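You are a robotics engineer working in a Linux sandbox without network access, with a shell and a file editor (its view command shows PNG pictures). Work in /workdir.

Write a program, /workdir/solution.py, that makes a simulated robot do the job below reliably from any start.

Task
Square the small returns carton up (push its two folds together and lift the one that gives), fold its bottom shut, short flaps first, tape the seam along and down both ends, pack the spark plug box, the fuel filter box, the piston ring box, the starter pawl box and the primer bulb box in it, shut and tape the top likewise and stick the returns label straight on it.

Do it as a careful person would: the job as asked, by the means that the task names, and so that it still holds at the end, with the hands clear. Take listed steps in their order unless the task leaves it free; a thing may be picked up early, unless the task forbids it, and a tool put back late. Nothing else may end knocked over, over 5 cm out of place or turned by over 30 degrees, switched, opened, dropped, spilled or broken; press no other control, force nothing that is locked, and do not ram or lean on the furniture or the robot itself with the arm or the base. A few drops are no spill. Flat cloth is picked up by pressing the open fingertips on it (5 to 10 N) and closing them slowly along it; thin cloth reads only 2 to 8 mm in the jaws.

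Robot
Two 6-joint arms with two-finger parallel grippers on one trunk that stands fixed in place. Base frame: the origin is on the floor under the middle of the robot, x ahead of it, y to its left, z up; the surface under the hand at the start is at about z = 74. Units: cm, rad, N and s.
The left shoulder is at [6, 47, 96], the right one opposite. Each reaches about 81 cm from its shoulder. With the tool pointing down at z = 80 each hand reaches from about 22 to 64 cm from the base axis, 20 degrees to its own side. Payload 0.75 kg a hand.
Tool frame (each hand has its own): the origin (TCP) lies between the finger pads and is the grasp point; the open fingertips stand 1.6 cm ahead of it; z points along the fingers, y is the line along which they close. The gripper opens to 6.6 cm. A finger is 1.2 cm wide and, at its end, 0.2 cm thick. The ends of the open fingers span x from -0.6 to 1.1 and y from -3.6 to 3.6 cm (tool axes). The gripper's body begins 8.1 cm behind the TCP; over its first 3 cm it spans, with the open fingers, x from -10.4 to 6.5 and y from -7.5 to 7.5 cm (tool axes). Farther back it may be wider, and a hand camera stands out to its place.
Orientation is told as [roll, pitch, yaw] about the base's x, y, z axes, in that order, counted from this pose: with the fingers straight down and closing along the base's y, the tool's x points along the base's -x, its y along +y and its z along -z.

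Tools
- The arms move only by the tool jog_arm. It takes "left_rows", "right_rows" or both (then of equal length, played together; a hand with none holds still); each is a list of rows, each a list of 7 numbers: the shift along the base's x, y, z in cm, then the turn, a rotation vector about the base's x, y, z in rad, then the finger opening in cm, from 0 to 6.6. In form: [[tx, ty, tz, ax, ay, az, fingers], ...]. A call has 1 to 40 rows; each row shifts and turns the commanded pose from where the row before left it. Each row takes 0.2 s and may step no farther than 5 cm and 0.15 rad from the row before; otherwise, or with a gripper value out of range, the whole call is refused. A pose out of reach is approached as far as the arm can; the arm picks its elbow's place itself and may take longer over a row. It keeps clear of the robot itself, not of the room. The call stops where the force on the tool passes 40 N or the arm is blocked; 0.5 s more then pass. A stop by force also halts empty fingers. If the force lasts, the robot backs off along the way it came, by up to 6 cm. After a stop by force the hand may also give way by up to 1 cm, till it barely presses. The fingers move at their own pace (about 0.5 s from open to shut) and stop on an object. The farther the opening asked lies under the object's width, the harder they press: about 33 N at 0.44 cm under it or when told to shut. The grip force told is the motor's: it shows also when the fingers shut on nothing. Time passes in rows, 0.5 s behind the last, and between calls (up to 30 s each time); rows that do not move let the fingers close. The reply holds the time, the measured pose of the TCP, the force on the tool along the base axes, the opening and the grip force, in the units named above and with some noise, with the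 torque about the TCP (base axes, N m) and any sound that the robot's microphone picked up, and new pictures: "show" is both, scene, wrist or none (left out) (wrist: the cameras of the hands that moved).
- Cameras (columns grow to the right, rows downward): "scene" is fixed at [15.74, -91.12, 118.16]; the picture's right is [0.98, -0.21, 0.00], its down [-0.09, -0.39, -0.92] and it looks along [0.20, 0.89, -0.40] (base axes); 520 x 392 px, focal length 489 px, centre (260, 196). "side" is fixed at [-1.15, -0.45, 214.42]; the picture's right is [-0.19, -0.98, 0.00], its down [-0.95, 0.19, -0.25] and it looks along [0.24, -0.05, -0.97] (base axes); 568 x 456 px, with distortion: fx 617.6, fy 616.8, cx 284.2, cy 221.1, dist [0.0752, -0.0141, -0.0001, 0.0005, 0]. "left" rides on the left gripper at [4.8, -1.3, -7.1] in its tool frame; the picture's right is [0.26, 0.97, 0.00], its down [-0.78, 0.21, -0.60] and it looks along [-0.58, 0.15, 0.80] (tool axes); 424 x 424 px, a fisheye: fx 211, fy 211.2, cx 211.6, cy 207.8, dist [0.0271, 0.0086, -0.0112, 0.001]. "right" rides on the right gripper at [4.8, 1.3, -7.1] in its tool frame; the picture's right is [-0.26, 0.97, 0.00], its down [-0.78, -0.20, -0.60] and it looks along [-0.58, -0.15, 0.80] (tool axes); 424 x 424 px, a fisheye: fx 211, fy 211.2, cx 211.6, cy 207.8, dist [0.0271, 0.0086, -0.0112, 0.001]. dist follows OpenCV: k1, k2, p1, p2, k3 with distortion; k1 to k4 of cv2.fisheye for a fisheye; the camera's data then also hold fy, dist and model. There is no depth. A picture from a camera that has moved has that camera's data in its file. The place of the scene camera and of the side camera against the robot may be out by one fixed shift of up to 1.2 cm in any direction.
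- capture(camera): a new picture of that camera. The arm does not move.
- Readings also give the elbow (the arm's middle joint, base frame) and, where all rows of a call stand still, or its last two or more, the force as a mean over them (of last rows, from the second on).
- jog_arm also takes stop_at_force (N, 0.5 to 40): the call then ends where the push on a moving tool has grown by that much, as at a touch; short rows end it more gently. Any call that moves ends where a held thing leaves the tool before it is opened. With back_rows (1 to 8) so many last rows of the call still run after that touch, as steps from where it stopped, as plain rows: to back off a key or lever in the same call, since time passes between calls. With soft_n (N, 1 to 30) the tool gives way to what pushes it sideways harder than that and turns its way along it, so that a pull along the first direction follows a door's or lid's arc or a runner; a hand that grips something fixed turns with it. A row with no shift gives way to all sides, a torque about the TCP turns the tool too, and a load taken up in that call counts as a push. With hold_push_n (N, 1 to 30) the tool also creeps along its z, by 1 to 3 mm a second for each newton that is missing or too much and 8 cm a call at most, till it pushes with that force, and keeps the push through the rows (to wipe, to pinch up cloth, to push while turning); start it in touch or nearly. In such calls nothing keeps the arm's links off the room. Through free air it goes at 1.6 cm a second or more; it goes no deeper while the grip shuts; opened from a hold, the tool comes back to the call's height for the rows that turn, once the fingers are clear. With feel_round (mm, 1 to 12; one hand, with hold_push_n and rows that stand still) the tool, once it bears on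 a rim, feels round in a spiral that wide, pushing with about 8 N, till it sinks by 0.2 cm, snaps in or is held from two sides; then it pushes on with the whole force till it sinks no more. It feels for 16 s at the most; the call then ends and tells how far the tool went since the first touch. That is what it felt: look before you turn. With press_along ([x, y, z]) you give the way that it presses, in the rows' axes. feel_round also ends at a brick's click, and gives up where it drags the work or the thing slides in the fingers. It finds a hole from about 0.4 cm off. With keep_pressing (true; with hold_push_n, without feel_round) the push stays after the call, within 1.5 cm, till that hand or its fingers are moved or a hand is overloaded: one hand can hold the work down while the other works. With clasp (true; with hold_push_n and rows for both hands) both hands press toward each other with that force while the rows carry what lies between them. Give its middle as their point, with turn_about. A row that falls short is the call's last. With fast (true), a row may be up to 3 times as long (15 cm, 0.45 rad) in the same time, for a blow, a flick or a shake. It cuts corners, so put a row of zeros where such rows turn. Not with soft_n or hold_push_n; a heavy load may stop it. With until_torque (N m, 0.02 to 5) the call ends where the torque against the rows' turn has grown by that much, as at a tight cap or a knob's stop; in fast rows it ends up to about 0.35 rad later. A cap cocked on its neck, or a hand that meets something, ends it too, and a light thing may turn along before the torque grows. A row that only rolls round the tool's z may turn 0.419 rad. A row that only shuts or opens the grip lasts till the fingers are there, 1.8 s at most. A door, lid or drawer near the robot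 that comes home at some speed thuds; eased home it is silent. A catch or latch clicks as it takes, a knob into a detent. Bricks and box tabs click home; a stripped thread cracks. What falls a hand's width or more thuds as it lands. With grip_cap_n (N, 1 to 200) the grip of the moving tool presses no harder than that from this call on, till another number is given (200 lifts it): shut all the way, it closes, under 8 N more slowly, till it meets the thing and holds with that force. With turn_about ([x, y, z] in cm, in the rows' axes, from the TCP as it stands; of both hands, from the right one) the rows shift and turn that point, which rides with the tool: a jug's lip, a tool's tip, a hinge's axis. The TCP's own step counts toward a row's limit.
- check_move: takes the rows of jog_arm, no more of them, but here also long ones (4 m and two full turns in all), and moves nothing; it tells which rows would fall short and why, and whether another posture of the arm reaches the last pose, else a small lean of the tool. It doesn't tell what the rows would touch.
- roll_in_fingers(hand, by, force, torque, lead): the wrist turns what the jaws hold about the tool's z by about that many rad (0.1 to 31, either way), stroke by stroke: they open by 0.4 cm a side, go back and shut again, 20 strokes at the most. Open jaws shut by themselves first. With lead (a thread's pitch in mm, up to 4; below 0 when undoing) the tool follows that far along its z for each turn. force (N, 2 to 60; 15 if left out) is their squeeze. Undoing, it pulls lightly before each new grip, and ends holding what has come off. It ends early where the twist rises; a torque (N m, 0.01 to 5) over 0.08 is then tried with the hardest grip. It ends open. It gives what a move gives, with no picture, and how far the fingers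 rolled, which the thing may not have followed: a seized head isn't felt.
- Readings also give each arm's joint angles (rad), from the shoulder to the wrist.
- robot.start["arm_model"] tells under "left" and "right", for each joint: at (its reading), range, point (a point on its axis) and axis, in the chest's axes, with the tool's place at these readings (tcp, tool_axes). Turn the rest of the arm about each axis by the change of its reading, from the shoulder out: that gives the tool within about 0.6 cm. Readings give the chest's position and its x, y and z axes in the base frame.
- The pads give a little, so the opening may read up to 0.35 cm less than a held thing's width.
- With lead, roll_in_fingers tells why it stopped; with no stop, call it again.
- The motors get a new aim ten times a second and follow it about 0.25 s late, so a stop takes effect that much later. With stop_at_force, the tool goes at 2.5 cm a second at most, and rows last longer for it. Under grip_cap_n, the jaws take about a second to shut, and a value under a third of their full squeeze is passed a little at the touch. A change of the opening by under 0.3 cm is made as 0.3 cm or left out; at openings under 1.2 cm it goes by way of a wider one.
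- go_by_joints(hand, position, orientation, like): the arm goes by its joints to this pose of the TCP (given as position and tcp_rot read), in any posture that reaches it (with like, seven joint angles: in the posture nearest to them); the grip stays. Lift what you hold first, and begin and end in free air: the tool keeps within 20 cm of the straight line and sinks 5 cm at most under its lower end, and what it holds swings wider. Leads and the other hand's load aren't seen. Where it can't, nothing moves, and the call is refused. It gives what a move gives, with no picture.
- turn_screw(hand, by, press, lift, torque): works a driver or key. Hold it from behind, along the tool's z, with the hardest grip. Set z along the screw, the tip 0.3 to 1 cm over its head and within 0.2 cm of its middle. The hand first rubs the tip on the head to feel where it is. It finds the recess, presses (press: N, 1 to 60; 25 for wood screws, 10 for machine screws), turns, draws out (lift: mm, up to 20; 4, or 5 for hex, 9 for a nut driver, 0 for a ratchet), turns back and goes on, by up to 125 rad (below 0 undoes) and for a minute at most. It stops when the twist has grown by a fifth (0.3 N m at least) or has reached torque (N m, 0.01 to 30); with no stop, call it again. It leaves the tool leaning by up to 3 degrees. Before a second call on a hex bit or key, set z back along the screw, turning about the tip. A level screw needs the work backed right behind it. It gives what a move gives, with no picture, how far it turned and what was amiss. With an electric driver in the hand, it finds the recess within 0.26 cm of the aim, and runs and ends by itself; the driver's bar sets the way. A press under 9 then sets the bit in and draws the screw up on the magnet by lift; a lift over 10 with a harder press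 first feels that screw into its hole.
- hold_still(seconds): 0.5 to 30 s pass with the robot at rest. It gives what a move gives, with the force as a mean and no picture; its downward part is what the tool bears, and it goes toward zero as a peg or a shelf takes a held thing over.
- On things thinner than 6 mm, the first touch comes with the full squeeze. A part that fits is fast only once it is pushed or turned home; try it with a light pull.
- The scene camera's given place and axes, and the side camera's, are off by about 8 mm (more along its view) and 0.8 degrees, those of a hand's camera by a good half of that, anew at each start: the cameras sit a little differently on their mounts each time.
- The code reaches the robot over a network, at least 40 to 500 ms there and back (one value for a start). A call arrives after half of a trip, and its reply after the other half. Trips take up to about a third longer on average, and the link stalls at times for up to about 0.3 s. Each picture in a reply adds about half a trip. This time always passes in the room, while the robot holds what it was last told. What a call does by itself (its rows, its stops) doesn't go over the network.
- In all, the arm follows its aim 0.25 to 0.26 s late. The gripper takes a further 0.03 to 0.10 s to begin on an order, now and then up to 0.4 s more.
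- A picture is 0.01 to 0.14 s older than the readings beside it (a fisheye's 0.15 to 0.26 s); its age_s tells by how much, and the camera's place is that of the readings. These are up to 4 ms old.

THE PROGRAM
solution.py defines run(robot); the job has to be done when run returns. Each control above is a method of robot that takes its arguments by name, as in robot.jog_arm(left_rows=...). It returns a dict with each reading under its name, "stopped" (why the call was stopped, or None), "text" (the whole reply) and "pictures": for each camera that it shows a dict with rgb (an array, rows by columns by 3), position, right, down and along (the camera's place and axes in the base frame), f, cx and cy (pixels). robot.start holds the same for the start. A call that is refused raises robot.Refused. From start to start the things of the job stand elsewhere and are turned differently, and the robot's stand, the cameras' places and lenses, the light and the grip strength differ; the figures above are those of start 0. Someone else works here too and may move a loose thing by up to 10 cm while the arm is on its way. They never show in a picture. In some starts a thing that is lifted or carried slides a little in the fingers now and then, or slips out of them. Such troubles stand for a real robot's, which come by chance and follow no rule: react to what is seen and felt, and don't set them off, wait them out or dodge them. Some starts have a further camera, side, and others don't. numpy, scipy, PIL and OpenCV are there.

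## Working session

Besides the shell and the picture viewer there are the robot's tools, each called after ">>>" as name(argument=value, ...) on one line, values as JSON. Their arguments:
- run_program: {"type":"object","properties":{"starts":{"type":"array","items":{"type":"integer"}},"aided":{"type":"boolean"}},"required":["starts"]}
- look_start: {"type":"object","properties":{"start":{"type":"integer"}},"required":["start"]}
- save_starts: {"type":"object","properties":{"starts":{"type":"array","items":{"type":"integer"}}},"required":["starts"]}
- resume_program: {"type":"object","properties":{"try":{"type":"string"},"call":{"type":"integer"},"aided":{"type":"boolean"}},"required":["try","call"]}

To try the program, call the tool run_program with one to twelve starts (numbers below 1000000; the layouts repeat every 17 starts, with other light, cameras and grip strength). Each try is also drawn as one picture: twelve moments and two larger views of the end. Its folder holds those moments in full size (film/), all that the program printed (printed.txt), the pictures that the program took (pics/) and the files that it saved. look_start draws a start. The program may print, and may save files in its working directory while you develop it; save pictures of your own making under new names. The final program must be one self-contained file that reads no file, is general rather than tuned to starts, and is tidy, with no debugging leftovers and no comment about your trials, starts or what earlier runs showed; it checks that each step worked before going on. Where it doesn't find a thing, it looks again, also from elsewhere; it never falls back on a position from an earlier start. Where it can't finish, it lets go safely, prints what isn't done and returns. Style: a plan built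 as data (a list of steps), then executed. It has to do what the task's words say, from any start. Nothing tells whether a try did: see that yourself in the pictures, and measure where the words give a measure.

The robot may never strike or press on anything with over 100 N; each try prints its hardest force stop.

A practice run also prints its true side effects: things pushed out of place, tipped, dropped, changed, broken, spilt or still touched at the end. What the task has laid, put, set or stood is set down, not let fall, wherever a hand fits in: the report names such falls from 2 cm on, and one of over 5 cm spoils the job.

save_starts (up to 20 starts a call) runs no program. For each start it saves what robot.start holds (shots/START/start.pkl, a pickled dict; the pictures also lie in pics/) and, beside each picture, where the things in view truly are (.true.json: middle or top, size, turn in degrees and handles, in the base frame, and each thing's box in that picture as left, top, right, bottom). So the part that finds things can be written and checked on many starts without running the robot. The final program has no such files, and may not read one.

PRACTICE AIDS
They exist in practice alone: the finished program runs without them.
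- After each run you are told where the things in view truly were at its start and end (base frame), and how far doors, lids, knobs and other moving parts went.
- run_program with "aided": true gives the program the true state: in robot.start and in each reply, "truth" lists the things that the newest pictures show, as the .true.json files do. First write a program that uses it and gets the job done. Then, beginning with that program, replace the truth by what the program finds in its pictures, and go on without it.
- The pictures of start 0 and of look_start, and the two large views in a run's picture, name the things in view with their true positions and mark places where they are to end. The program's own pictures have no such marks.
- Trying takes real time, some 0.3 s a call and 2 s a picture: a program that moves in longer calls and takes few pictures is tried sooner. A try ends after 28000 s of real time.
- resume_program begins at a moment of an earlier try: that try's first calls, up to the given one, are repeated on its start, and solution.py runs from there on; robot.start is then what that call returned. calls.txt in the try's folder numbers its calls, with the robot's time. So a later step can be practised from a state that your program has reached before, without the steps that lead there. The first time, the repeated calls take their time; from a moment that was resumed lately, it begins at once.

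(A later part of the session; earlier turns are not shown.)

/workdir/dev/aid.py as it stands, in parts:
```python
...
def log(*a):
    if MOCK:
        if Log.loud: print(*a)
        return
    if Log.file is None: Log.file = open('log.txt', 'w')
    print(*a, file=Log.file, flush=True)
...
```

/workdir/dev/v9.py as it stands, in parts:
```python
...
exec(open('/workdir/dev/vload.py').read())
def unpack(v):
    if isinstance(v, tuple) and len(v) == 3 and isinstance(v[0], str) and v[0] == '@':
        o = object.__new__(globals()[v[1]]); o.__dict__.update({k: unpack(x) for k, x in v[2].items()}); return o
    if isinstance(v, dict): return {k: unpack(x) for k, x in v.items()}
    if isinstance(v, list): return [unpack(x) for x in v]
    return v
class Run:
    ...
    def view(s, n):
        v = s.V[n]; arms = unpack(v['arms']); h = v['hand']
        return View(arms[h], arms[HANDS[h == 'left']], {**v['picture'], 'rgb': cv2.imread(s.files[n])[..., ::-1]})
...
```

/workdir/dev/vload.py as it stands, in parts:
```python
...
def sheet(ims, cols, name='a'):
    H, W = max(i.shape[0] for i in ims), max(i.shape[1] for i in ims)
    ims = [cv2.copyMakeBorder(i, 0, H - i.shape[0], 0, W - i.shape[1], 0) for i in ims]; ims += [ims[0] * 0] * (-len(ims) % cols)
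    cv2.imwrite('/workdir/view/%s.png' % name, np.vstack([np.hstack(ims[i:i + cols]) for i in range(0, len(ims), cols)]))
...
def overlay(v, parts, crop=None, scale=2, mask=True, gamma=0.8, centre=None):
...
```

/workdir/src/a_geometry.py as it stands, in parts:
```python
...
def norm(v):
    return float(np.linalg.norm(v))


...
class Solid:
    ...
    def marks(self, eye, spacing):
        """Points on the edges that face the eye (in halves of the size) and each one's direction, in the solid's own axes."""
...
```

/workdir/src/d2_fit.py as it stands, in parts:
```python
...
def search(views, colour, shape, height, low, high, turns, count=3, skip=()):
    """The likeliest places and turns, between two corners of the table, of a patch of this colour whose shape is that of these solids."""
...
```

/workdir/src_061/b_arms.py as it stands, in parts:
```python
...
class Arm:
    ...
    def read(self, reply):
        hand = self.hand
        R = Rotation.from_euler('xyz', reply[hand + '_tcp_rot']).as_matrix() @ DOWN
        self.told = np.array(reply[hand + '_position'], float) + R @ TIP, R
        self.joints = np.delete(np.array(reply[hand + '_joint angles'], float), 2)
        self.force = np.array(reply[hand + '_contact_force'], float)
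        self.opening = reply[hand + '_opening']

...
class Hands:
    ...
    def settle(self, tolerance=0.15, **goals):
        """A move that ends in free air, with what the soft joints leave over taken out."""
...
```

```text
truly, parts that move: small returns carton back wall turns from 90 (shut) to 0 (open) degrees: 178 at the start, 45 to 178 on the way, 92 at the end; small returns carton back bottom flap turns from 90 (shut) to 0 (open) degrees: 0 at the start, -1.2 to 90.4 on the way, 90 at the end; small returns carton back top flap turns from 90 (shut) to 0 (open) degrees: 0 at the start, -51.8 to 90.4 on the way, 90.3 at the end; small returns carton front bottom flap turns from 90 (shut) to 0 (open) degrees: 0 at the start, -1.3 to 90.4 on the way, 90 at the end; small returns carton left wall turns from 90 (shut) to 0 (open) degrees: 2 at the start, 2 to 135 on the way, 88 at the end; small returns carton left bottom flap turns from 90 (shut) to 0 (open) degrees: 0 at the start, 0 to 147.6 on the way, 89.7 at the end; small returns carton front top flap turns from 90 (shut) to 0 (open) degrees: 0 at the start, -50.3 to 90.5 on the way, 90.3 at the end; small returns carton left top flap turns from 90 (shut) to 0 (open) degrees: 0 at the start, 0 to 152.7 on the way, 92.6 at the end
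Trying to pack the starter pawl box: the starter pawl box does not get down to the carton's floor.
ready[mat [47.  1.]] stand[a73] square[a99] short1[/90/80; /90/93] long1[/53/48] tape1[GUN MISSEEN [ 0.2 -0.4  0.3] s0.42; ok|###......; gun slid [ 0.5 -0.   1.7]; GUN MISSEEN [ 0.1 -0.3  0.4] s0.47; ok|ok] spread[/-21/-23] short2[/92/93] long2[/52/49] tape2[ok|###.....#; ok|ok] END label3 #749 t1562

start 49: the program ran to its end; ended at 1613 s after 766 calls; force stops 0; side effects: none; picture: runs/063_start49/film.png
truly, at the start (base frame, cm): small returns carton middle [39.5, 6.8, 74.4], turned -87.0 degrees; spark plug box middle [35.6, 29.5, 75.3], turned -11.0 degrees; small returns carton inside top [35.0, 6.6, 82.0], turned -87.0 degrees; fuel filter box middle [27.2, 41.0, 75.7], turned -29.0 degrees; piston ring box middle [25.7, -23.2, 75.0], turned 99.0 degrees; starter pawl box middle [23.0, -44.9, 75.2], turned -164.0 degrees; primer bulb box middle [23.2, -36.0, 75.6], turned 152.0 degrees; returns label middle [51.1, 33.6, 81.5], turned -88.0 degrees; small returns carton back bottom flap middle [31.3, -8.6, 75.3], turned to 0.0 degrees (shut 90.0, open 0.0); small returns carton back wall middle [40.2, -8.2, 75.3], turned to 178.0 degrees (shut 90.0, open 0.0); small returns carton right bottom flap middle [31.8, -12.1, 74.6], turned to -0.0 degrees (shut 90.0, open 0.0); small returns carton right wall middle [40.3, -11.7, 74.6], turned to 2.0 degrees (shut 90.0, open 0.0); small returns carton back top flap middle [49.0, -7.8, 75.3], turned to 0.0 degrees (shut 90.0, open 0.0); small returns carton right top flap middle [48.8, -11.3, 74.6], turned to -0.0 degrees (shut 90.0, open 0.0); small returns carton left wall middle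 [39.3, 10.3, 75.0], turned to 2.0 degrees (shut 90.0, open 0.0); small returns carton front bottom flap middle [30.6, 6.4, 74.4], turned to 0.0 degrees (shut 90.0, open 0.0)
truly, at the end (base frame, cm): small returns carton middle [42.6, 6.9, 79.4], turned -57.0 degrees; spark plug box middle [39.3, 2.4, 76.0], turned -151.0 degrees; small returns carton inside top [36.1, 2.7, 75.0], turned -57.0 degrees; fuel filter box middle [37.3, 6.9, 76.5], turned 35.0 degrees; piston ring box middle [29.9, 5.2, 75.9], turned 123.0 degrees; primer bulb box middle [31.9, -0.1, 76.2], turned -147.0 degrees; returns label middle [51.3, 28.9, 81.5], turned -88.0 degrees; small returns carton left top flap middle [32.4, 8.7, 84.1], turned to 90.9 degrees (shut 90.0, open 0.0); small returns carton back top flap middle [33.2, 0.1, 84.5], turned to 90.3 degrees (shut 90.0, open 0.0); small returns carton left wall middle [30.2, 11.8, 79.4], turned to 87.5 degrees (shut 90.0, open 0.0); small returns carton right top flap middle [40.2, -3.8, 83.9], turned to 92.7 degrees (shut 90.0, open 0.0); small returns carton front top flap middle [39.4, 4.8, 84.5], turned to 90.3 degrees (shut 90.0, open 0.0); small returns carton back wall middle [30.0, -2.0, 79.4], turned to 92.5 degrees (shut 90.0, open 0.0); small returns carton right wall middle [42.4, -7.0, 79.4], turned to 87.5 degrees (shut 90.0, open 0.0); small returns carton left bottom flap middle [32.4, 8.7, 74.7], turned to 89.8 degrees (shut 90.0, open 0.0); small returns carton back bottom flap middle [33.2, 0.1, 74.4], turned to 90.0 degrees (shut 90.0, open 0.0)
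truly, parts that move: small returns carton back bottom flap turns from 90 (shut) to 0 (open) degrees: 0 at the start, -1.5 to 90.4 on the way, 90 at the end; small returns carton back wall turns from 90 (shut) to 0 (open) degrees: 178 at the start, 46.4 to 178 on the way, 92.5 at the end; small returns carton right bottom flap turns from 90 (shut) to 0 (open) degrees: -0 at the start, -0 to 153.1 on the way, 89.8 at the end; small returns carton right wall turns from 90 (shut) to 0 (open) degrees: 2 at the start, 2 to 133.6 on the way, 87.5 at the end; small returns carton back top flap turns from 90 (shut) to 0 (open) degrees: 0 at the start, -50.2 to 90.4 on the way, 90.3 at the end; small returns carton right top flap turns from 90 (shut) to 0 (open) degrees: -0 at the start, -0 to 153.2 on the way, 92.7 at the end; small returns carton left wall turns from 90 (shut) to 0 (open) degrees: 2 at the start, 2 to 133.6 on the way, 87.5 at the end; small returns carton front bottom flap turns from 90 (shut) to 0 (open) degrees: 0 at the start, -1.4 to 90.4 on the way, 90.1 at the end
Trying to peel the label off: the label stays on its feeder.
Trying to peel the label off: the label stays on its feeder.
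Trying to peel the label off: the label stays on its feeder.
Trying to peel the label off: the label stays on its feeder.
ready[mat [37.  1.] MIS label [  2.1  -0.2 -89.6]] open[red 0.24 0.23] stand[a72] square[a97] short1[/94/77; MISSEEN [ 0.1 -0.2] yaw-0 ang1 flap13 s0.46; /94/93] long1[/46/48] tape1[ok|###......; ok|ok] spread[/-23/-22] short2[/93/89] long2[/50/51] tape2[ok|####.....; ok|ok] 
GAVE UP label1 #761: THING MISSEEN label [  2.3   0.2 -88.9]; THING MISSEEN label [ 2.2  1.6 89.8]; THING MISSEEN label [  4.6   0.5 -88.7]; moved label [ 2.8 -1.2  0.9]; THING MISSEEN label [  4.7   0.4 -89.6]; THING MISSEEN label [  4.7   0.3 -89.6] END label1 #766 t1613

start 50: the program ran to its end; ended at 1317 s after 610 calls; force stops 0; side effects: rt carton back top is still touched; rt carton front top is still touched; rt gun is still touched; picture: runs/063_start50/film.png
truly, at the start (base frame, cm): small returns carton middle [39.5, 9.6, 74.4], turned -81.0 degrees; spark plug box middle [33.8, 44.3, 75.3], turned -129.0 degrees; small returns carton inside top [35.1, 8.9, 82.0], turned -81.0 degrees; fuel filter box middle [30.3, 33.6, 75.7], turned 68.0 degrees; piston ring box middle [32.1, -25.6, 75.0], turned -1.0 degrees; starter pawl box middle [32.0, -35.4, 75.2], turned -127.0 degrees; primer bulb box middle [44.3, -21.8, 75.6], turned -61.0 degrees; returns label middle [46.3, 38.0, 81.5], turned -78.0 degrees; small returns carton back bottom flap middle [33.1, -6.6, 75.3], turned to 0.0 degrees (shut 90.0, open 0.0); small returns carton back wall middle [41.9, -5.2, 75.3], turned to 178.0 degrees (shut 90.0, open 0.0); small returns carton back top flap middle [50.6, -3.8, 75.3], turned to 0.0 degrees (shut 90.0, open 0.0);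 label feeder middle [48.8, 38.5, 77.7], turned -78.0 degrees; small returns carton front bottom flap middle [30.8, 8.2, 74.4], turned to 0.0 degrees (shut 90.0, open 0.0); small returns carton left bottom flap middle [30.6, 11.7, 75.0], turned to 0.0 degrees (shut 90.0, open 0.0); red tape gun middle [53.4, -26.1, 76.9], turned 10.0 degrees; small returns carton left wall middle [39.0, 13.1, 75.0], turned to 2.0 degrees (shut 90.0, open 0.0)
truly, at the end (base frame, cm): small returns carton middle [33.8, -2.7, 79.4], turned 123.0 degrees; spark plug box middle [37.0, 1.7, 75.8], turned -147.0 degrees; small returns carton inside top [40.3, 1.5, 75.0], turned 123.0 degrees; fuel filter box middle [39.3, -3.5, 76.6], turned 33.0 degrees; piston ring box middle [46.7, -0.6, 75.9], turned 124.0 degrees; starter pawl box middle [40.2, 8.3, 76.1], turned 31.0 degrees; returns label middle [46.3, 38.0, 81.5], turned -78.0 degrees; small returns carton right top flap middle [36.2, 8.1, 84.0], turned to 90.8 degrees (shut 90.0, open 0.0); small returns carton right wall middle [34.0, 11.2, 79.4], turned to 87.4 degrees (shut 90.0, open 0.0); small returns carton back top flap middle [43.1, 4.1, 84.5], turned to 90.3 degrees (shut 90.0, open 0.0); small returns carton front top flap middle [37.0, -0.6, 84.5], turned to 90.4 degrees (shut 90.0, open 0.0); red tape gun middle [48.1, -12.0, 94.8], turned -78.0 degrees; small returns carton back wall middle [46.4, 6.2, 79.4], turned to 92.6 degrees (shut 90.0, open 0.0); small returns carton back bottom flap middle [43.2, 4.1, 74.4], turned to 90.1 degrees (shut 90.0, open 0.0); small returns carton front bottom flap middle [37.0, -0.6, 74.4], turned to 90.1 degrees (shut 90.0, open 0.0); small returns carton left top flap middle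 [43.9, -4.5, 83.9], turned to 93.2 degrees (shut 90.0, open 0.0)
truly, parts that move: small returns carton back bottom flap turns from 90 (shut) to 0 (open) degrees: 0 at the start, -1.5 to 90.4 on the way, 90.1 at the end; small returns carton back wall turns from 90 (shut) to 0 (open) degrees: 178 at the start, 45.9 to 178 on the way, 92.6 at the end; small returns carton back top flap turns from 90 (shut) to 0 (open) degrees: 0 at the start, -50.4 to 90.3 on the way, 90.3 at the end; small returns carton front bottom flap turns from 90 (shut) to 0 (open) degrees: 0 at the start, -1.4 to 90.4 on the way, 90.1 at the end; small returns carton left bottom flap turns from 90 (shut) to 0 (open) degrees: 0 at the start, 0 to 153.1 on the way, 89.7 at the end; small returns carton left wall turns from 90 (shut) to 0 (open) degrees: 2 at the start, 2 to 134.1 on the way, 87.6 at the end; small returns carton left top flap turns from 90 (shut) to 0 (open) degrees: 0 at the start, 0 to 153.3 on the way, 93.2 at the end; small returns carton front top flap turns from 90 (shut) to 0 (open) degrees: 0 at the start, -48.7 to 90.4 on the way, 90.4 at the end
ready[mat [42.  6.]] stand[a74] square[a97] short1[/93/85; /93/90] long1[/53/50] tape1[#..######|###......; ok|####.....; ok|ok] spread[/-23/-21] short2[/88/93; /90/93] long2[/52/51] 
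CRASHED tape2 #610: ValueError("axes don't match array")  END tape2 #610 t1316
```

```bash
cd /workdir
grep -A14 "^Traceback" runs/063_start50/log.txt | grep -v '\^' | cut -c1-150 | tail -8; grep -B12 "^Traceback" runs/063_start50/log.txt | cut -c1-200 | head -12; echo; grep -B9 -A3 "RAISED #176" runs/063_start46/log.txt | cut -c1-220;  grep -B7 -A3 "RAISED #269" runs/063_start40/log.txt | cut -c1-220
```

```text
  File "solution.py", line 2036, in execute
    step(job, *arguments)
  File "solution.py", line 1796, in tape_seam
    roll_tape(job)
  File "solution.py", line 1760, in roll_tape
    check_gun(job)
  File "solution.py", line 1643, in check_gun
    job.held = job.eyes.held_gun(job.held, job.carton.panels())
     cmd [-13.3  -2.4 -57. ] aside 0.5 kin [-11.05, -3.75, -0.87] Mz -0.22
#604 t1302 jog r[ 56.8 -22.2  89.2] e[-1.9  2.  -3.7] r6 F[ 8 -2 -4] o2.52  
     cmd [-13.3   0.1 -57. ] aside 0.5 kin [-10.97, -3.83, -1.89] Mz -0.53
#605 t1304 jog r[ 56.7 -22.1  89.2] e[-1.   0.5 -3.1] r5 F[  9 -10   7] o2.54  
     cmd [-11.4  -0.5 -57. ] aside 0.5 kin [-10.71, -3.91, -1.09] Mz -0.65
#606 t1306 jog r[ 57.5 -21.7  89.1] e[-1.8  2.1 -3.1] r6 F[-3 -6  9] o2.54  
     cmd [-13.3  -0.5 -57. ] aside 1.3 kin [-10.85, -3.79, -0.91] Mz -0.30
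#607 t1314 jog r[ 48.5 -11.1 100.1] e[-2.2  2.5 -5.1] r9 F[ 1 -2 -8] o2.50  
#608 t1316 jog r[ 47.3  -9.4 101.6] e[-2.2  2.5 -5.1] r9 F[ 1 -3 -8] o2.47  
     cmd [-10.8   2.4  -8. ] aside -0.5 kin [-8.76, -2.67, -3.72] Mz -0.21
#609 view left
#610 view right
```

```bash
cd /workdir && grep -n "#59[0-9] \|#60[0-3] \|HELD\|cmd" runs/063_start50/log.txt | tail -32 | head -22 | cut -d: -f2- | cut -c1-170; echo; grep -B8 -A3 "^#176 " runs/063_start46/log.txt | cut -c1-170; echo;  grep -B7 -A2 "^#269 " runs/063_start40/log.txt | cut -c1-170
```

```text
     cmd [-10.8   2.2  -8. ] aside -0.5 kin [-10.3, 2.09, -0.69] Mz 0.01
     cmd [-10.8  -0.2  -8. ] aside -0.5 kin [-10.0, 0.99, -0.31] Mz 0.29
     cmd [-8.  -1.1 -7. ] aside -0.3 kin [-6.99, 0.8, 0.27] Mz 0.48
     cmd [-4.  -1.1 -7. ] aside -0.5 kin [-3.09, 0.81, 0.08] Mz 0.46
     cmd [ 2.2 -1.1 -7. ] aside -0.5 kin [3.04, 0.79, 0.02] Mz 0.38
   HELD [20.5  3.4 -1.1] [ 0.2 -1.  -0.7] support 0.40 true [20.4  3.6 -1.1] [-0.4 -0.8  0.7]
   HELD [20.3  3.7 -1.5] [-0.1 -0.1  0.6] support 0.43 true [20.4  3.8 -1.5] [-1.1  0.2  1. ]
#590 t1281 jog r[ 54.2 -18.4 109.3] e[-0.1 -0.  -0. ] r0 F[ 0  0 -2] o2.18  
#591 view left
#592 view right
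   HELD [20.4  3.6 -1.4] [-0.  -0.4  0.4] support 0.45 true [20.4  3.6 -1.6] [-0.5  0.3  0.6]
#593 t1284 jog r[ 58.4 -25.1  97.9] e[-0.2  0.1 -0. ] r1 F[-5 -1 -2] o2.18  
#594 t1286 jog r[ 59.4 -26.3  91. ] e[ 0.6 -0.9  1.9] r3 F[-1 -5  8] o2.30  heard: rip
#595 t1287 jog r[ 59.5 -26.6  90.7] e[ 0.8 -1.2  1.6] r3 F[ 6 -8 15] o2.30  heard: rip
#596 t1288 jog r[ 59.5 -26.6  90.7] e[ 0.8 -1.2  1.5] r3 F[  8 -13  22] o2.29  
#597 t1290 jog r[ 59.2 -26.1  90.1] e[ 0.4 -0.6  0.9] r1 F[ 11 -15  24] o2.30  
#598 t1291 jog r[ 58.4 -25.7  90.1] e[ 0.6 -0.9  1.1] r1 F[ 18 -14  17] o2.32  
     cmd [-13.3  -3.8 -57. ] aside -0.5 kin [-14.4, -2.74, 0.08] Mz -0.29
#599 t1293 jog r[ 56.7 -22.8  89.6] e[-0.1  0.4  1.2] r2 F[ 10 -11  25] o2.57  heard: rip
     cmd [-11.4  -4.4 -57. ] aside -0.5 kin [-11.15, -3.42, -0.37] Mz -0.38
#600 t1294 jog r[ 57.3 -23.4  88.8] e[-0.7  1.3  0.4] r2 F[  0 -10  25] o2.39  
     cmd [-13.3  -4.4 -57. ] aside -0.2 kin [-12.01, -4.11, -0.75] Mz -0.19

     cmd [ 2.2 -1.1 -7. ] aside -0.3 kin [2.66, 0.93, -0.16] Mz 0.40
#170 t415 jog r[ 50.  -10.2 117.1] e[-0.3  0.1 -0.4] r0 F[ 4  5 -3] o2.17  heard: snap
#171 t416 jog l[37.6  9.8 94.8] e[ 0.2  0.3 -0.2] r1 F[ 0 -1 -3] o6.61  
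#172 t418 jog l[ 31.6  21.7 105.9] e[ 0.1 -0.1 -0.1] r0 F[ 4 -3  1] o6.61  
#173 t421 jog r[ 54.6 -29.1 113.3] e[-0.1  0.2 -0. ] r0 F[ 1  2 -1] o2.17  
#174 view left
#175 view right
   HELD [20.2  3.4 -1. ] [ 0.2  0.6 -0.6] support 0.47 true [20.1  3.7 -1.2] [0.5 0.5 0.6]
#176 t424 jog r[ 59.8 -31.3 105.4] e[-0.2  0.2  1. ] r1 F[1 0 0] o0.00 stopped in row 8 (right hand): the held thing left the tool; the commanded pose is now the measured
  * #176 stopped in row 8 (right hand): the held thing left the tool; 
#177 t425 go_ l[ 31.2  22.  105.8] e[-0.3  0.1 -0.1] r1 F[ 4 -1  1] o6.61  
#178 t426 go_ r[ 59.7 -31.1 106.3] e[-0.3  0.3  1.9] r3 F[ 5  0 -2] o0.00  

#263 view left
#264 view right
   HELD [21.4  3.6 -2.5] [ 0.7  6.  -0.1] support 0.45 true [21.5  3.6 -2.6] [-0.7  6.4  0.5]
#265 t529 jog r[ 59.3 -27.  106. ] e[-0.3  0.3  0.1] r1 F[-7  0 -3] o2.16  
#266 t530 jog r[ 59.6 -27.3 105.8] e[-0.  -0.1  0. ] r0 F[-5  0 -4] o2.16  
#267 t533 jog r[ 54.6 -28.4  96.2] e[-0.  -0.1  0.2] r1 F[-4  1 -1] o2.16  
#268 t535 jog r[ 54.5 -28.4  94.2] e[-0.1 -0.1  0.2] r1 F[-5  1  0] o2.16  
#269 t543 jog r[ 46.2 -28.5  78. ] e[0.1 0.7 0.9] r5 F[2 0 0] o0.00 stopped in row 39 (right hand): the held thing left the tool; the commanded pose is now the measured o
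  * #269 stopped in row 39 (right hand): the held thing left the tool 
#270 t544 go_ l[ 28.4  21.9 106.2] e[-0.1  0.1  0.3] r0 F[ 0 -2 -3] o6.58  
```

```bash
cd /workdir && cat > dev/t2.py <<'E'
exec(open('/workdir/dev/v9.py').read())
ims=[]
for st,after in ((46,176),(36,572),(50,608)):
    r=Run(63,st); ns=[n for n in r.V if n>after and 'red tape gun' in r.V[n]['truth']]
    T=r.V[ns[-1]]['truth']['red tape gun']; print(st,{k:T[k] for k in T if k in('centre','yaw','tilt','handles','foot_top_z')}, r.V[ns[0]]['mat'])
    best=sorted(ns,key=lambda n:norm(r.V[n]['picture']['position']-np.array(T['centre'])))[:1]
    for n in best: ims.append(overlay(r.view(n),None,280,1.5,False,centre=np.array(T['centre'])))
sheet(ims,3)
E
sed -i 's/^def unpack(v):/def unpack(v):\n    if isinstance(v, tuple) and v and isinstance(v[0], str) and v[0] == "@T": return v/' dev/v9.py; python dev/t2.py
```

```text
46 {'centre': [65.7, -38.3, 78.9], 'yaw': 133.0, 'tilt': 90, 'foot_top_z': [67.6, 90.3], 'handles': [[72.1, -45.1, 77.2]]} [46.74  1.39 74.2 ]
36 {'centre': [70.9, -20.4, 77.0], 'yaw': 145.0, 'tilt': 1, 'foot_top_z': [73.8, 80.1], 'handles': [[79.6, -24.4, 76.8]]} [47.73  1.03 74.2 ]
50 {'centre': [48.1, -12.0, 94.8], 'yaw': -79.0, 'tilt': 87, 'foot_top_z': [78.7, 111.0], 'handles': [[46.8, -9.4, 103.9]]} [41.79  5.77 74.2 ]
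```

View /workdir/view/a.png

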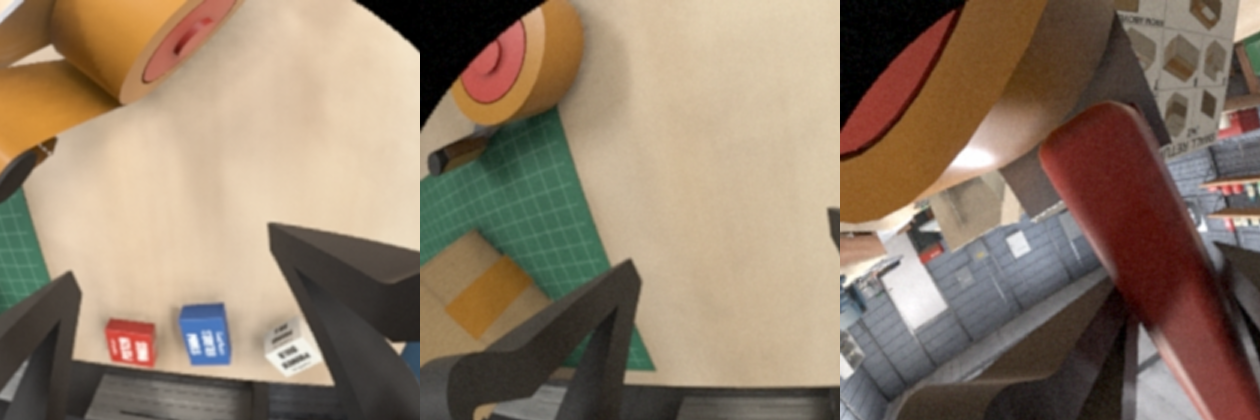

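```bash
cd /workdir && python - <<'E'
import re,glob
for d in sorted(glob.glob('runs/06[123]_start*')):
    out=[]; 
    for l in open(d+'/log.txt'):
        m=re.search(r'HELD.*true \[(.*?)\] \[(.*?)\]',l)
        if m:
            p,r=[list(map(float,g.split())) for g in m.groups()]; out.append('%d'%round(r[1])+('(%.0f)'%(p[0]-20.2) if abs(p[0]-20.2)>0.7 else ''))
        elif 'HELD' in l: out.append('?')
        elif '-- halves' in l: out.append('|')
        elif 'left the tool' in l and l[0]=='#': out.append('OUT'+l.split()[1])
    print(d[5:],' '.join(out))
E
grep -A22 "^#269 " runs/063_start40/log.txt | grep -v view | cut -c1-130 | tail -12; grep -n "THING tape" runs/063_start40/log.txt | cut -c1-130 | head -8
```

```text
061_start1 2 2 1 2 0 0 0 1 0 0 0 2 0 -1 -1 2
061_start11 2 2 2 3 2 2 2 2 2 2 2 3 2 2 2 4
061_start7 2 2 1 2 2 2 2 3 2 2 2 3 1 1 1 3
062_start1 | 0 0 -1 0 | 1 0 0 1 | | 0 0 -1 0 | 0 0 -1 0 |
062_start20 | -2 -2 -3 -2 | 0 0 -2 0 | | -1 -1 -2 0 | -1 -1 -2 0 |
062_start26 | -3 -2 -4 -3 | -2 -2 -2 -1 | | -2 -2 -3 -2 | -2 -2 -4 -4 |
063_start34 | 0 0 -1 0 | 0 0 -1 1 | | -1 -1 -1 0 | -1 -2 -2 -1 |
063_start36 | 0 0 -1 0 | 0 0 -1 1 | | 1 1 -1 | | | |
063_start38 | -1 -2 -2 -1 | 0 0 -1 -1(1) | | -1 -1 -1 0 | 0 0 -1(2) 0(2) |
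063_start39 | -1 -1 -2 -1 | -2 -2 -3 -1 | | 0 0 -1 0 | -1 -1 -1 0 |
063_start40 | 5 5(1) 5(1) 6(1) OUTt543 | 0 0 -1 0 | -1 -1 -2 -1 | OUTt1024 | -1 -1 -1 0 | -1 -1 -2 0 |
063_start42 | 0 0 0 0 | 4 4 3 5 |
063_start44 | 0 0 -1 0 | 0 0 -2 0 | | 0 0 -1 0 | 0 0 0 1 |
063_start46 | 0 0 -1 0 OUTt424 | | | |
063_start47 | -2 -2 -3 -1 | -3 -3 -4 -2 | | -2 -2 -2 0 | 0 0 -2 0 |
063_start48 | 0 0 -1 1 | -1 -2 -2(1) -1(1) | | -1 -1 -1 1 | 0 0 0 1 |
063_start49 | -1 -1 -2 0 | -1 -1 -2 -1 | | -1 -1 -2 0 | -1 -1 -2 -1 |
063_start50 | 0 -1 -2(1) -2 | 0 0 -1 0 | 0 0 -1 -1 | | 0 0
#272 t546 jog r[ 46.6 -28.5  78.3] e[ 0.5 -0.1  0.4] r1 F[ 2  1 -2] o3.20  
#273 t548 jog l[ 27.5  23.9 113.3] e[-0.   0.2  0.3] r0 F[ 1 -1 -4] o6.58 r[ 46.6 -29.   85.8] e[-0.  -0.1 -0.1] r0 F[-1  0 -3] o3
#274 t552 jog l[ 28.1  22.6 109.4] e[-0.1  0.2  0.3] r0 F[0 1 3] o6.58 r[ 49.8 -13.5 113.1] e[ 0.3 -0.1 -0. ] r1 F[ 5  2 -1] o6.60
#275 t553 go_ l[ 28.3  22.3 108.1] e[ 0.1 -0.1 -1. ] r0 F[0 1 2] o6.58  
#276 t554 go_ r[ 45.4 -17.2 111.7] e[-4.1 -3.8 -1.5] r30 F[ 4  4 -1] o6.60  
#277 t557 jog l[ 28.4  22.  106.1] e[-0.1  0.1  0.2] r0 F[0 1 2] o6.58 r[ 28.7 -16.8 105.9] e[ 0.2  0.1 -0. ] r0 F[2 3 2] o6.60  
   SEEN [39.2  2.9 86.8] az122.3 a88.4 tilt0 fb90 rb90 bb90 lb90 support 0.41 
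   TRUE [39.5  2.9 86.8] az121.9 a87.6 tilt0 fb90 rb90 bb90 lb91 
   GUESS [39.1  2.5 86.8] az123.4 a87.8 tilt0 fb90 rb90 bb90 lb90
   SEEN [39.1  3.  86.8] az121.9 a87.7 tilt0 fb90 rb90 bb90 lb90 support 0.41 
   TRUE [39.5  2.9 86.8] az121.9 a87.6 tilt0 fb90 rb90 bb90 lb91 
   GUESS [39.2  2.9 86.8] az122.3 a88.4 tilt0 fb90 rb90 bb90 lb90
316:   THING tape gun [ 53.1 -26.1  10. ] -> [ 53.1 -26.2  10. ] error [-0. -0. -0.]
321:   THING tape gun [ 53.1 -26.2  10. ] -> [ 53.1 -26.2  10.1] error [-0.  -0.1  0.1]
427:   THING tape gun [ 53.1 -26.2  10.1] -> [ 53.5 -25.5  14.3] error [ 0.5 -1.7 25.3]
444:   THING tape gun [ 53.5 -25.5  14.3] -> [ 53.1 -23.8 -11.3] error [ 0.   0.1 -0.3]
451:   THING tape gun [ 53.1 -23.8 -11.3] -> [ 53.  -23.9 -11.2] error [-0.  -0.1 -0.2]
455:   THING tape gun [ 53.  -23.9 -11.2] -> [ 53.  -23.9 -11.2] error [-0.1 -0.1 -0.2]
532:   THING tape gun [ 53.1 -26.1  10. ] -> [ 53.  -26.2   8.2] error [0.  0.  0.2]
595:   THING tape gun [ 53.  -26.2   8.2] -> [ 53.  -26.3   7.9] error [ 0.1 -0.  -0.1]
```

```bash
cd /workdir
sed -n '/== primer/,/== short2/p' runs/063_start36/log.txt | grep -v view | cut -c1-170 | head -14; echo; tail -32 runs/063_start38/log.txt | grep -B9 "^Traceback" | cut -c1-150; echo;  sed -n '/== spark/,/RAISED/p' runs/063_start42/log.txt | grep -v view| cut -c1-150 | tail -12
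```

```text
== primer: call 456 t951
#457 t955 jog l[36.1 15.  94.5] e[ 0.   0.4 -0.2] r0 F[-2  4  0] o0.00 r[51.4 -9.2 95.3] e[-0.  -0.3  0.7] r1 F[-7 -4 -2] o0.00  
#458 t956 jog l[36.1 14.6 87.4] e[ 0.  -0.  -0.3] r0 F[0 0 2] o0.00 r[51.5 -8.8 87.8] e[0.1 0.1 0.1] r0 F[2 1 2] o0.00  
#459 t957 jog l[35.8 14.7 87.4] e[-0.2  0.1 -0.3] r1 F[ 1  1 -4] o0.00 r[51.2 -9.  87.4] e[-0.2 -0.1 -0.3] r1 F[6 3 0] o0.00  
#460 t958 jog l[36.  14.5 87.8] e[-0.1 -0.1  0.1] r0 F[ 2 -4 -2] o0.00 r[51.7 -8.8 87.8] e[0.3 0.  0.1] r1 F[ 0  1 -2] o0.00  
#461 t960 jog l[36.1 14.7 87.7] e[-0.   0.1  0. ] r0 F[ 1 -2 -1] o0.00 r[51.4 -8.9 87.8] e[-0.  -0.   0.1] r1 F[ 7  4 -1] o0.00  
#462 t964 jog l[38.8 10.5 81.8] e[ 0.1 -0.4  1.1] r2 F[ 2 -4  1] o0.00 r[49.  -4.5 82.9] e[0.2 0.6 2.2] r3 F[ 0  1 20] o0.00  
#463 t995 hol   
#464 t997 jog l[39.5  9.7 86.4] e[ 0.  -0.1  0.2] r1 F[ 4 -4 -2] o0.00 r[47.9 -4.2 85.8] e[-0.1 -0.1 -0.3] r1 F[-1  0 -3] o0.00  
#465 t998 jog l[39.2  9.6 94.1] e[-0.3 -0.2 -0. ] r1 F[ 1  0 -3] o0.00 r[48.  -4.1 93.9] e[-0.   0.  -0.2] r1 F[-1 -1 -4] o0.00  
#466 t1002 jog l[ 31.8  21.6 106. ] e[-0.2 -0.2  0.1] r1 F[ 3 -2  2] o6.59 r[ 32.2 -16.7 105.5] e[ 0.1  0.1 -0.4] r1 F[3 4 2] o6.59  
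   SEEN [39.9  5.7 79.3] az121.6 a86.5 tilt0 bb90 bt-21 lb90 lt66 fb90 ft-22 rb90 rt85 support 0.46 
   TRUE [39.2  5.8 79.5] az121.8 a87.6 tilt0 bb90 bt-21 lb89 lt68 fb90 ft-21 rb90 rt4 
   GUESS [42.5  2.  79.3] az122.6 a87.0 tilt0 bb90 bt-21 lb90 lt90 fb90 ft-22 rb90 rt90


   spot -> True 0.3s
   THING fuel filter box [ 43.2  37.  134.3] -> [ 50.3  35.3 132.8] error [-0.1 -0.  -0.2]
  * moved fuel f [ 7.1 -1.7 -1.5]
   grasp ('left', (180, 30, 0), False, 5.8) 0.3s
#374 t806 jog l[46.9 38.8 85.2] e[-0.2 -0.1 -0.1] r0 F[ 5  0 -2] o6.59  
   refit support 0.60
   THING fuel filter box [ 50.3  35.3 132.8] -> [ 50.4  35.4 132.9] error [-0.   0.  -0.1]
#376 t808 jog l[50.6 35.8 80.2] e[-0.2  0.9  0.9] r1 F[-4  2  7] o5.73 stopped in row 4 (left hand): the force on the tool passed its limit at 40 N (t
  * #376 stopped in row 4 (left hand): the force on the tool passed i 
#377 t809 go_ l[50.6 36.  80.2] e[-0.2  1.1  0.9] r1 F[ 1  0 -3] o5.77  
#378 t810 go_ r[ 49.9 -32.9  96.7] e[-0.1  0.1 -0.3] r0 F[2 1 2] o6.55  
   RAISED #378 ('stopped in row 4 (left hand): the force on the tool passed its limit at 40 N (the readings are from after the stop); the commanded po
```

```bash
cd /workdir && wc -l src/*.py dev/aid.py && cat mk.sh
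```

```text
   141 src/a_geometry.py
   386 src/b_arms.py
    85 src/c_carton.py
   175 src/d1_camera.py
   251 src/d2_fit.py
   153 src/d3_eyes.py
   780 src/e_steps.py
    81 src/f_plan.py
   241 dev/aid.py
  2293 total
#!/bin/bash
# ./mk.sh STOP [TRACE] [TRUE_GUN] [extra files]: the practice build
stop=$1; trace=${2:-0}; gun=${3:-0}; shift 3
cat src/[a-f]*.py "$@" dev/aid.py > solution.py
echo "STOP, TRACE, TRUE_GUN = '$stop', $trace, $gun" >> solution.py
```

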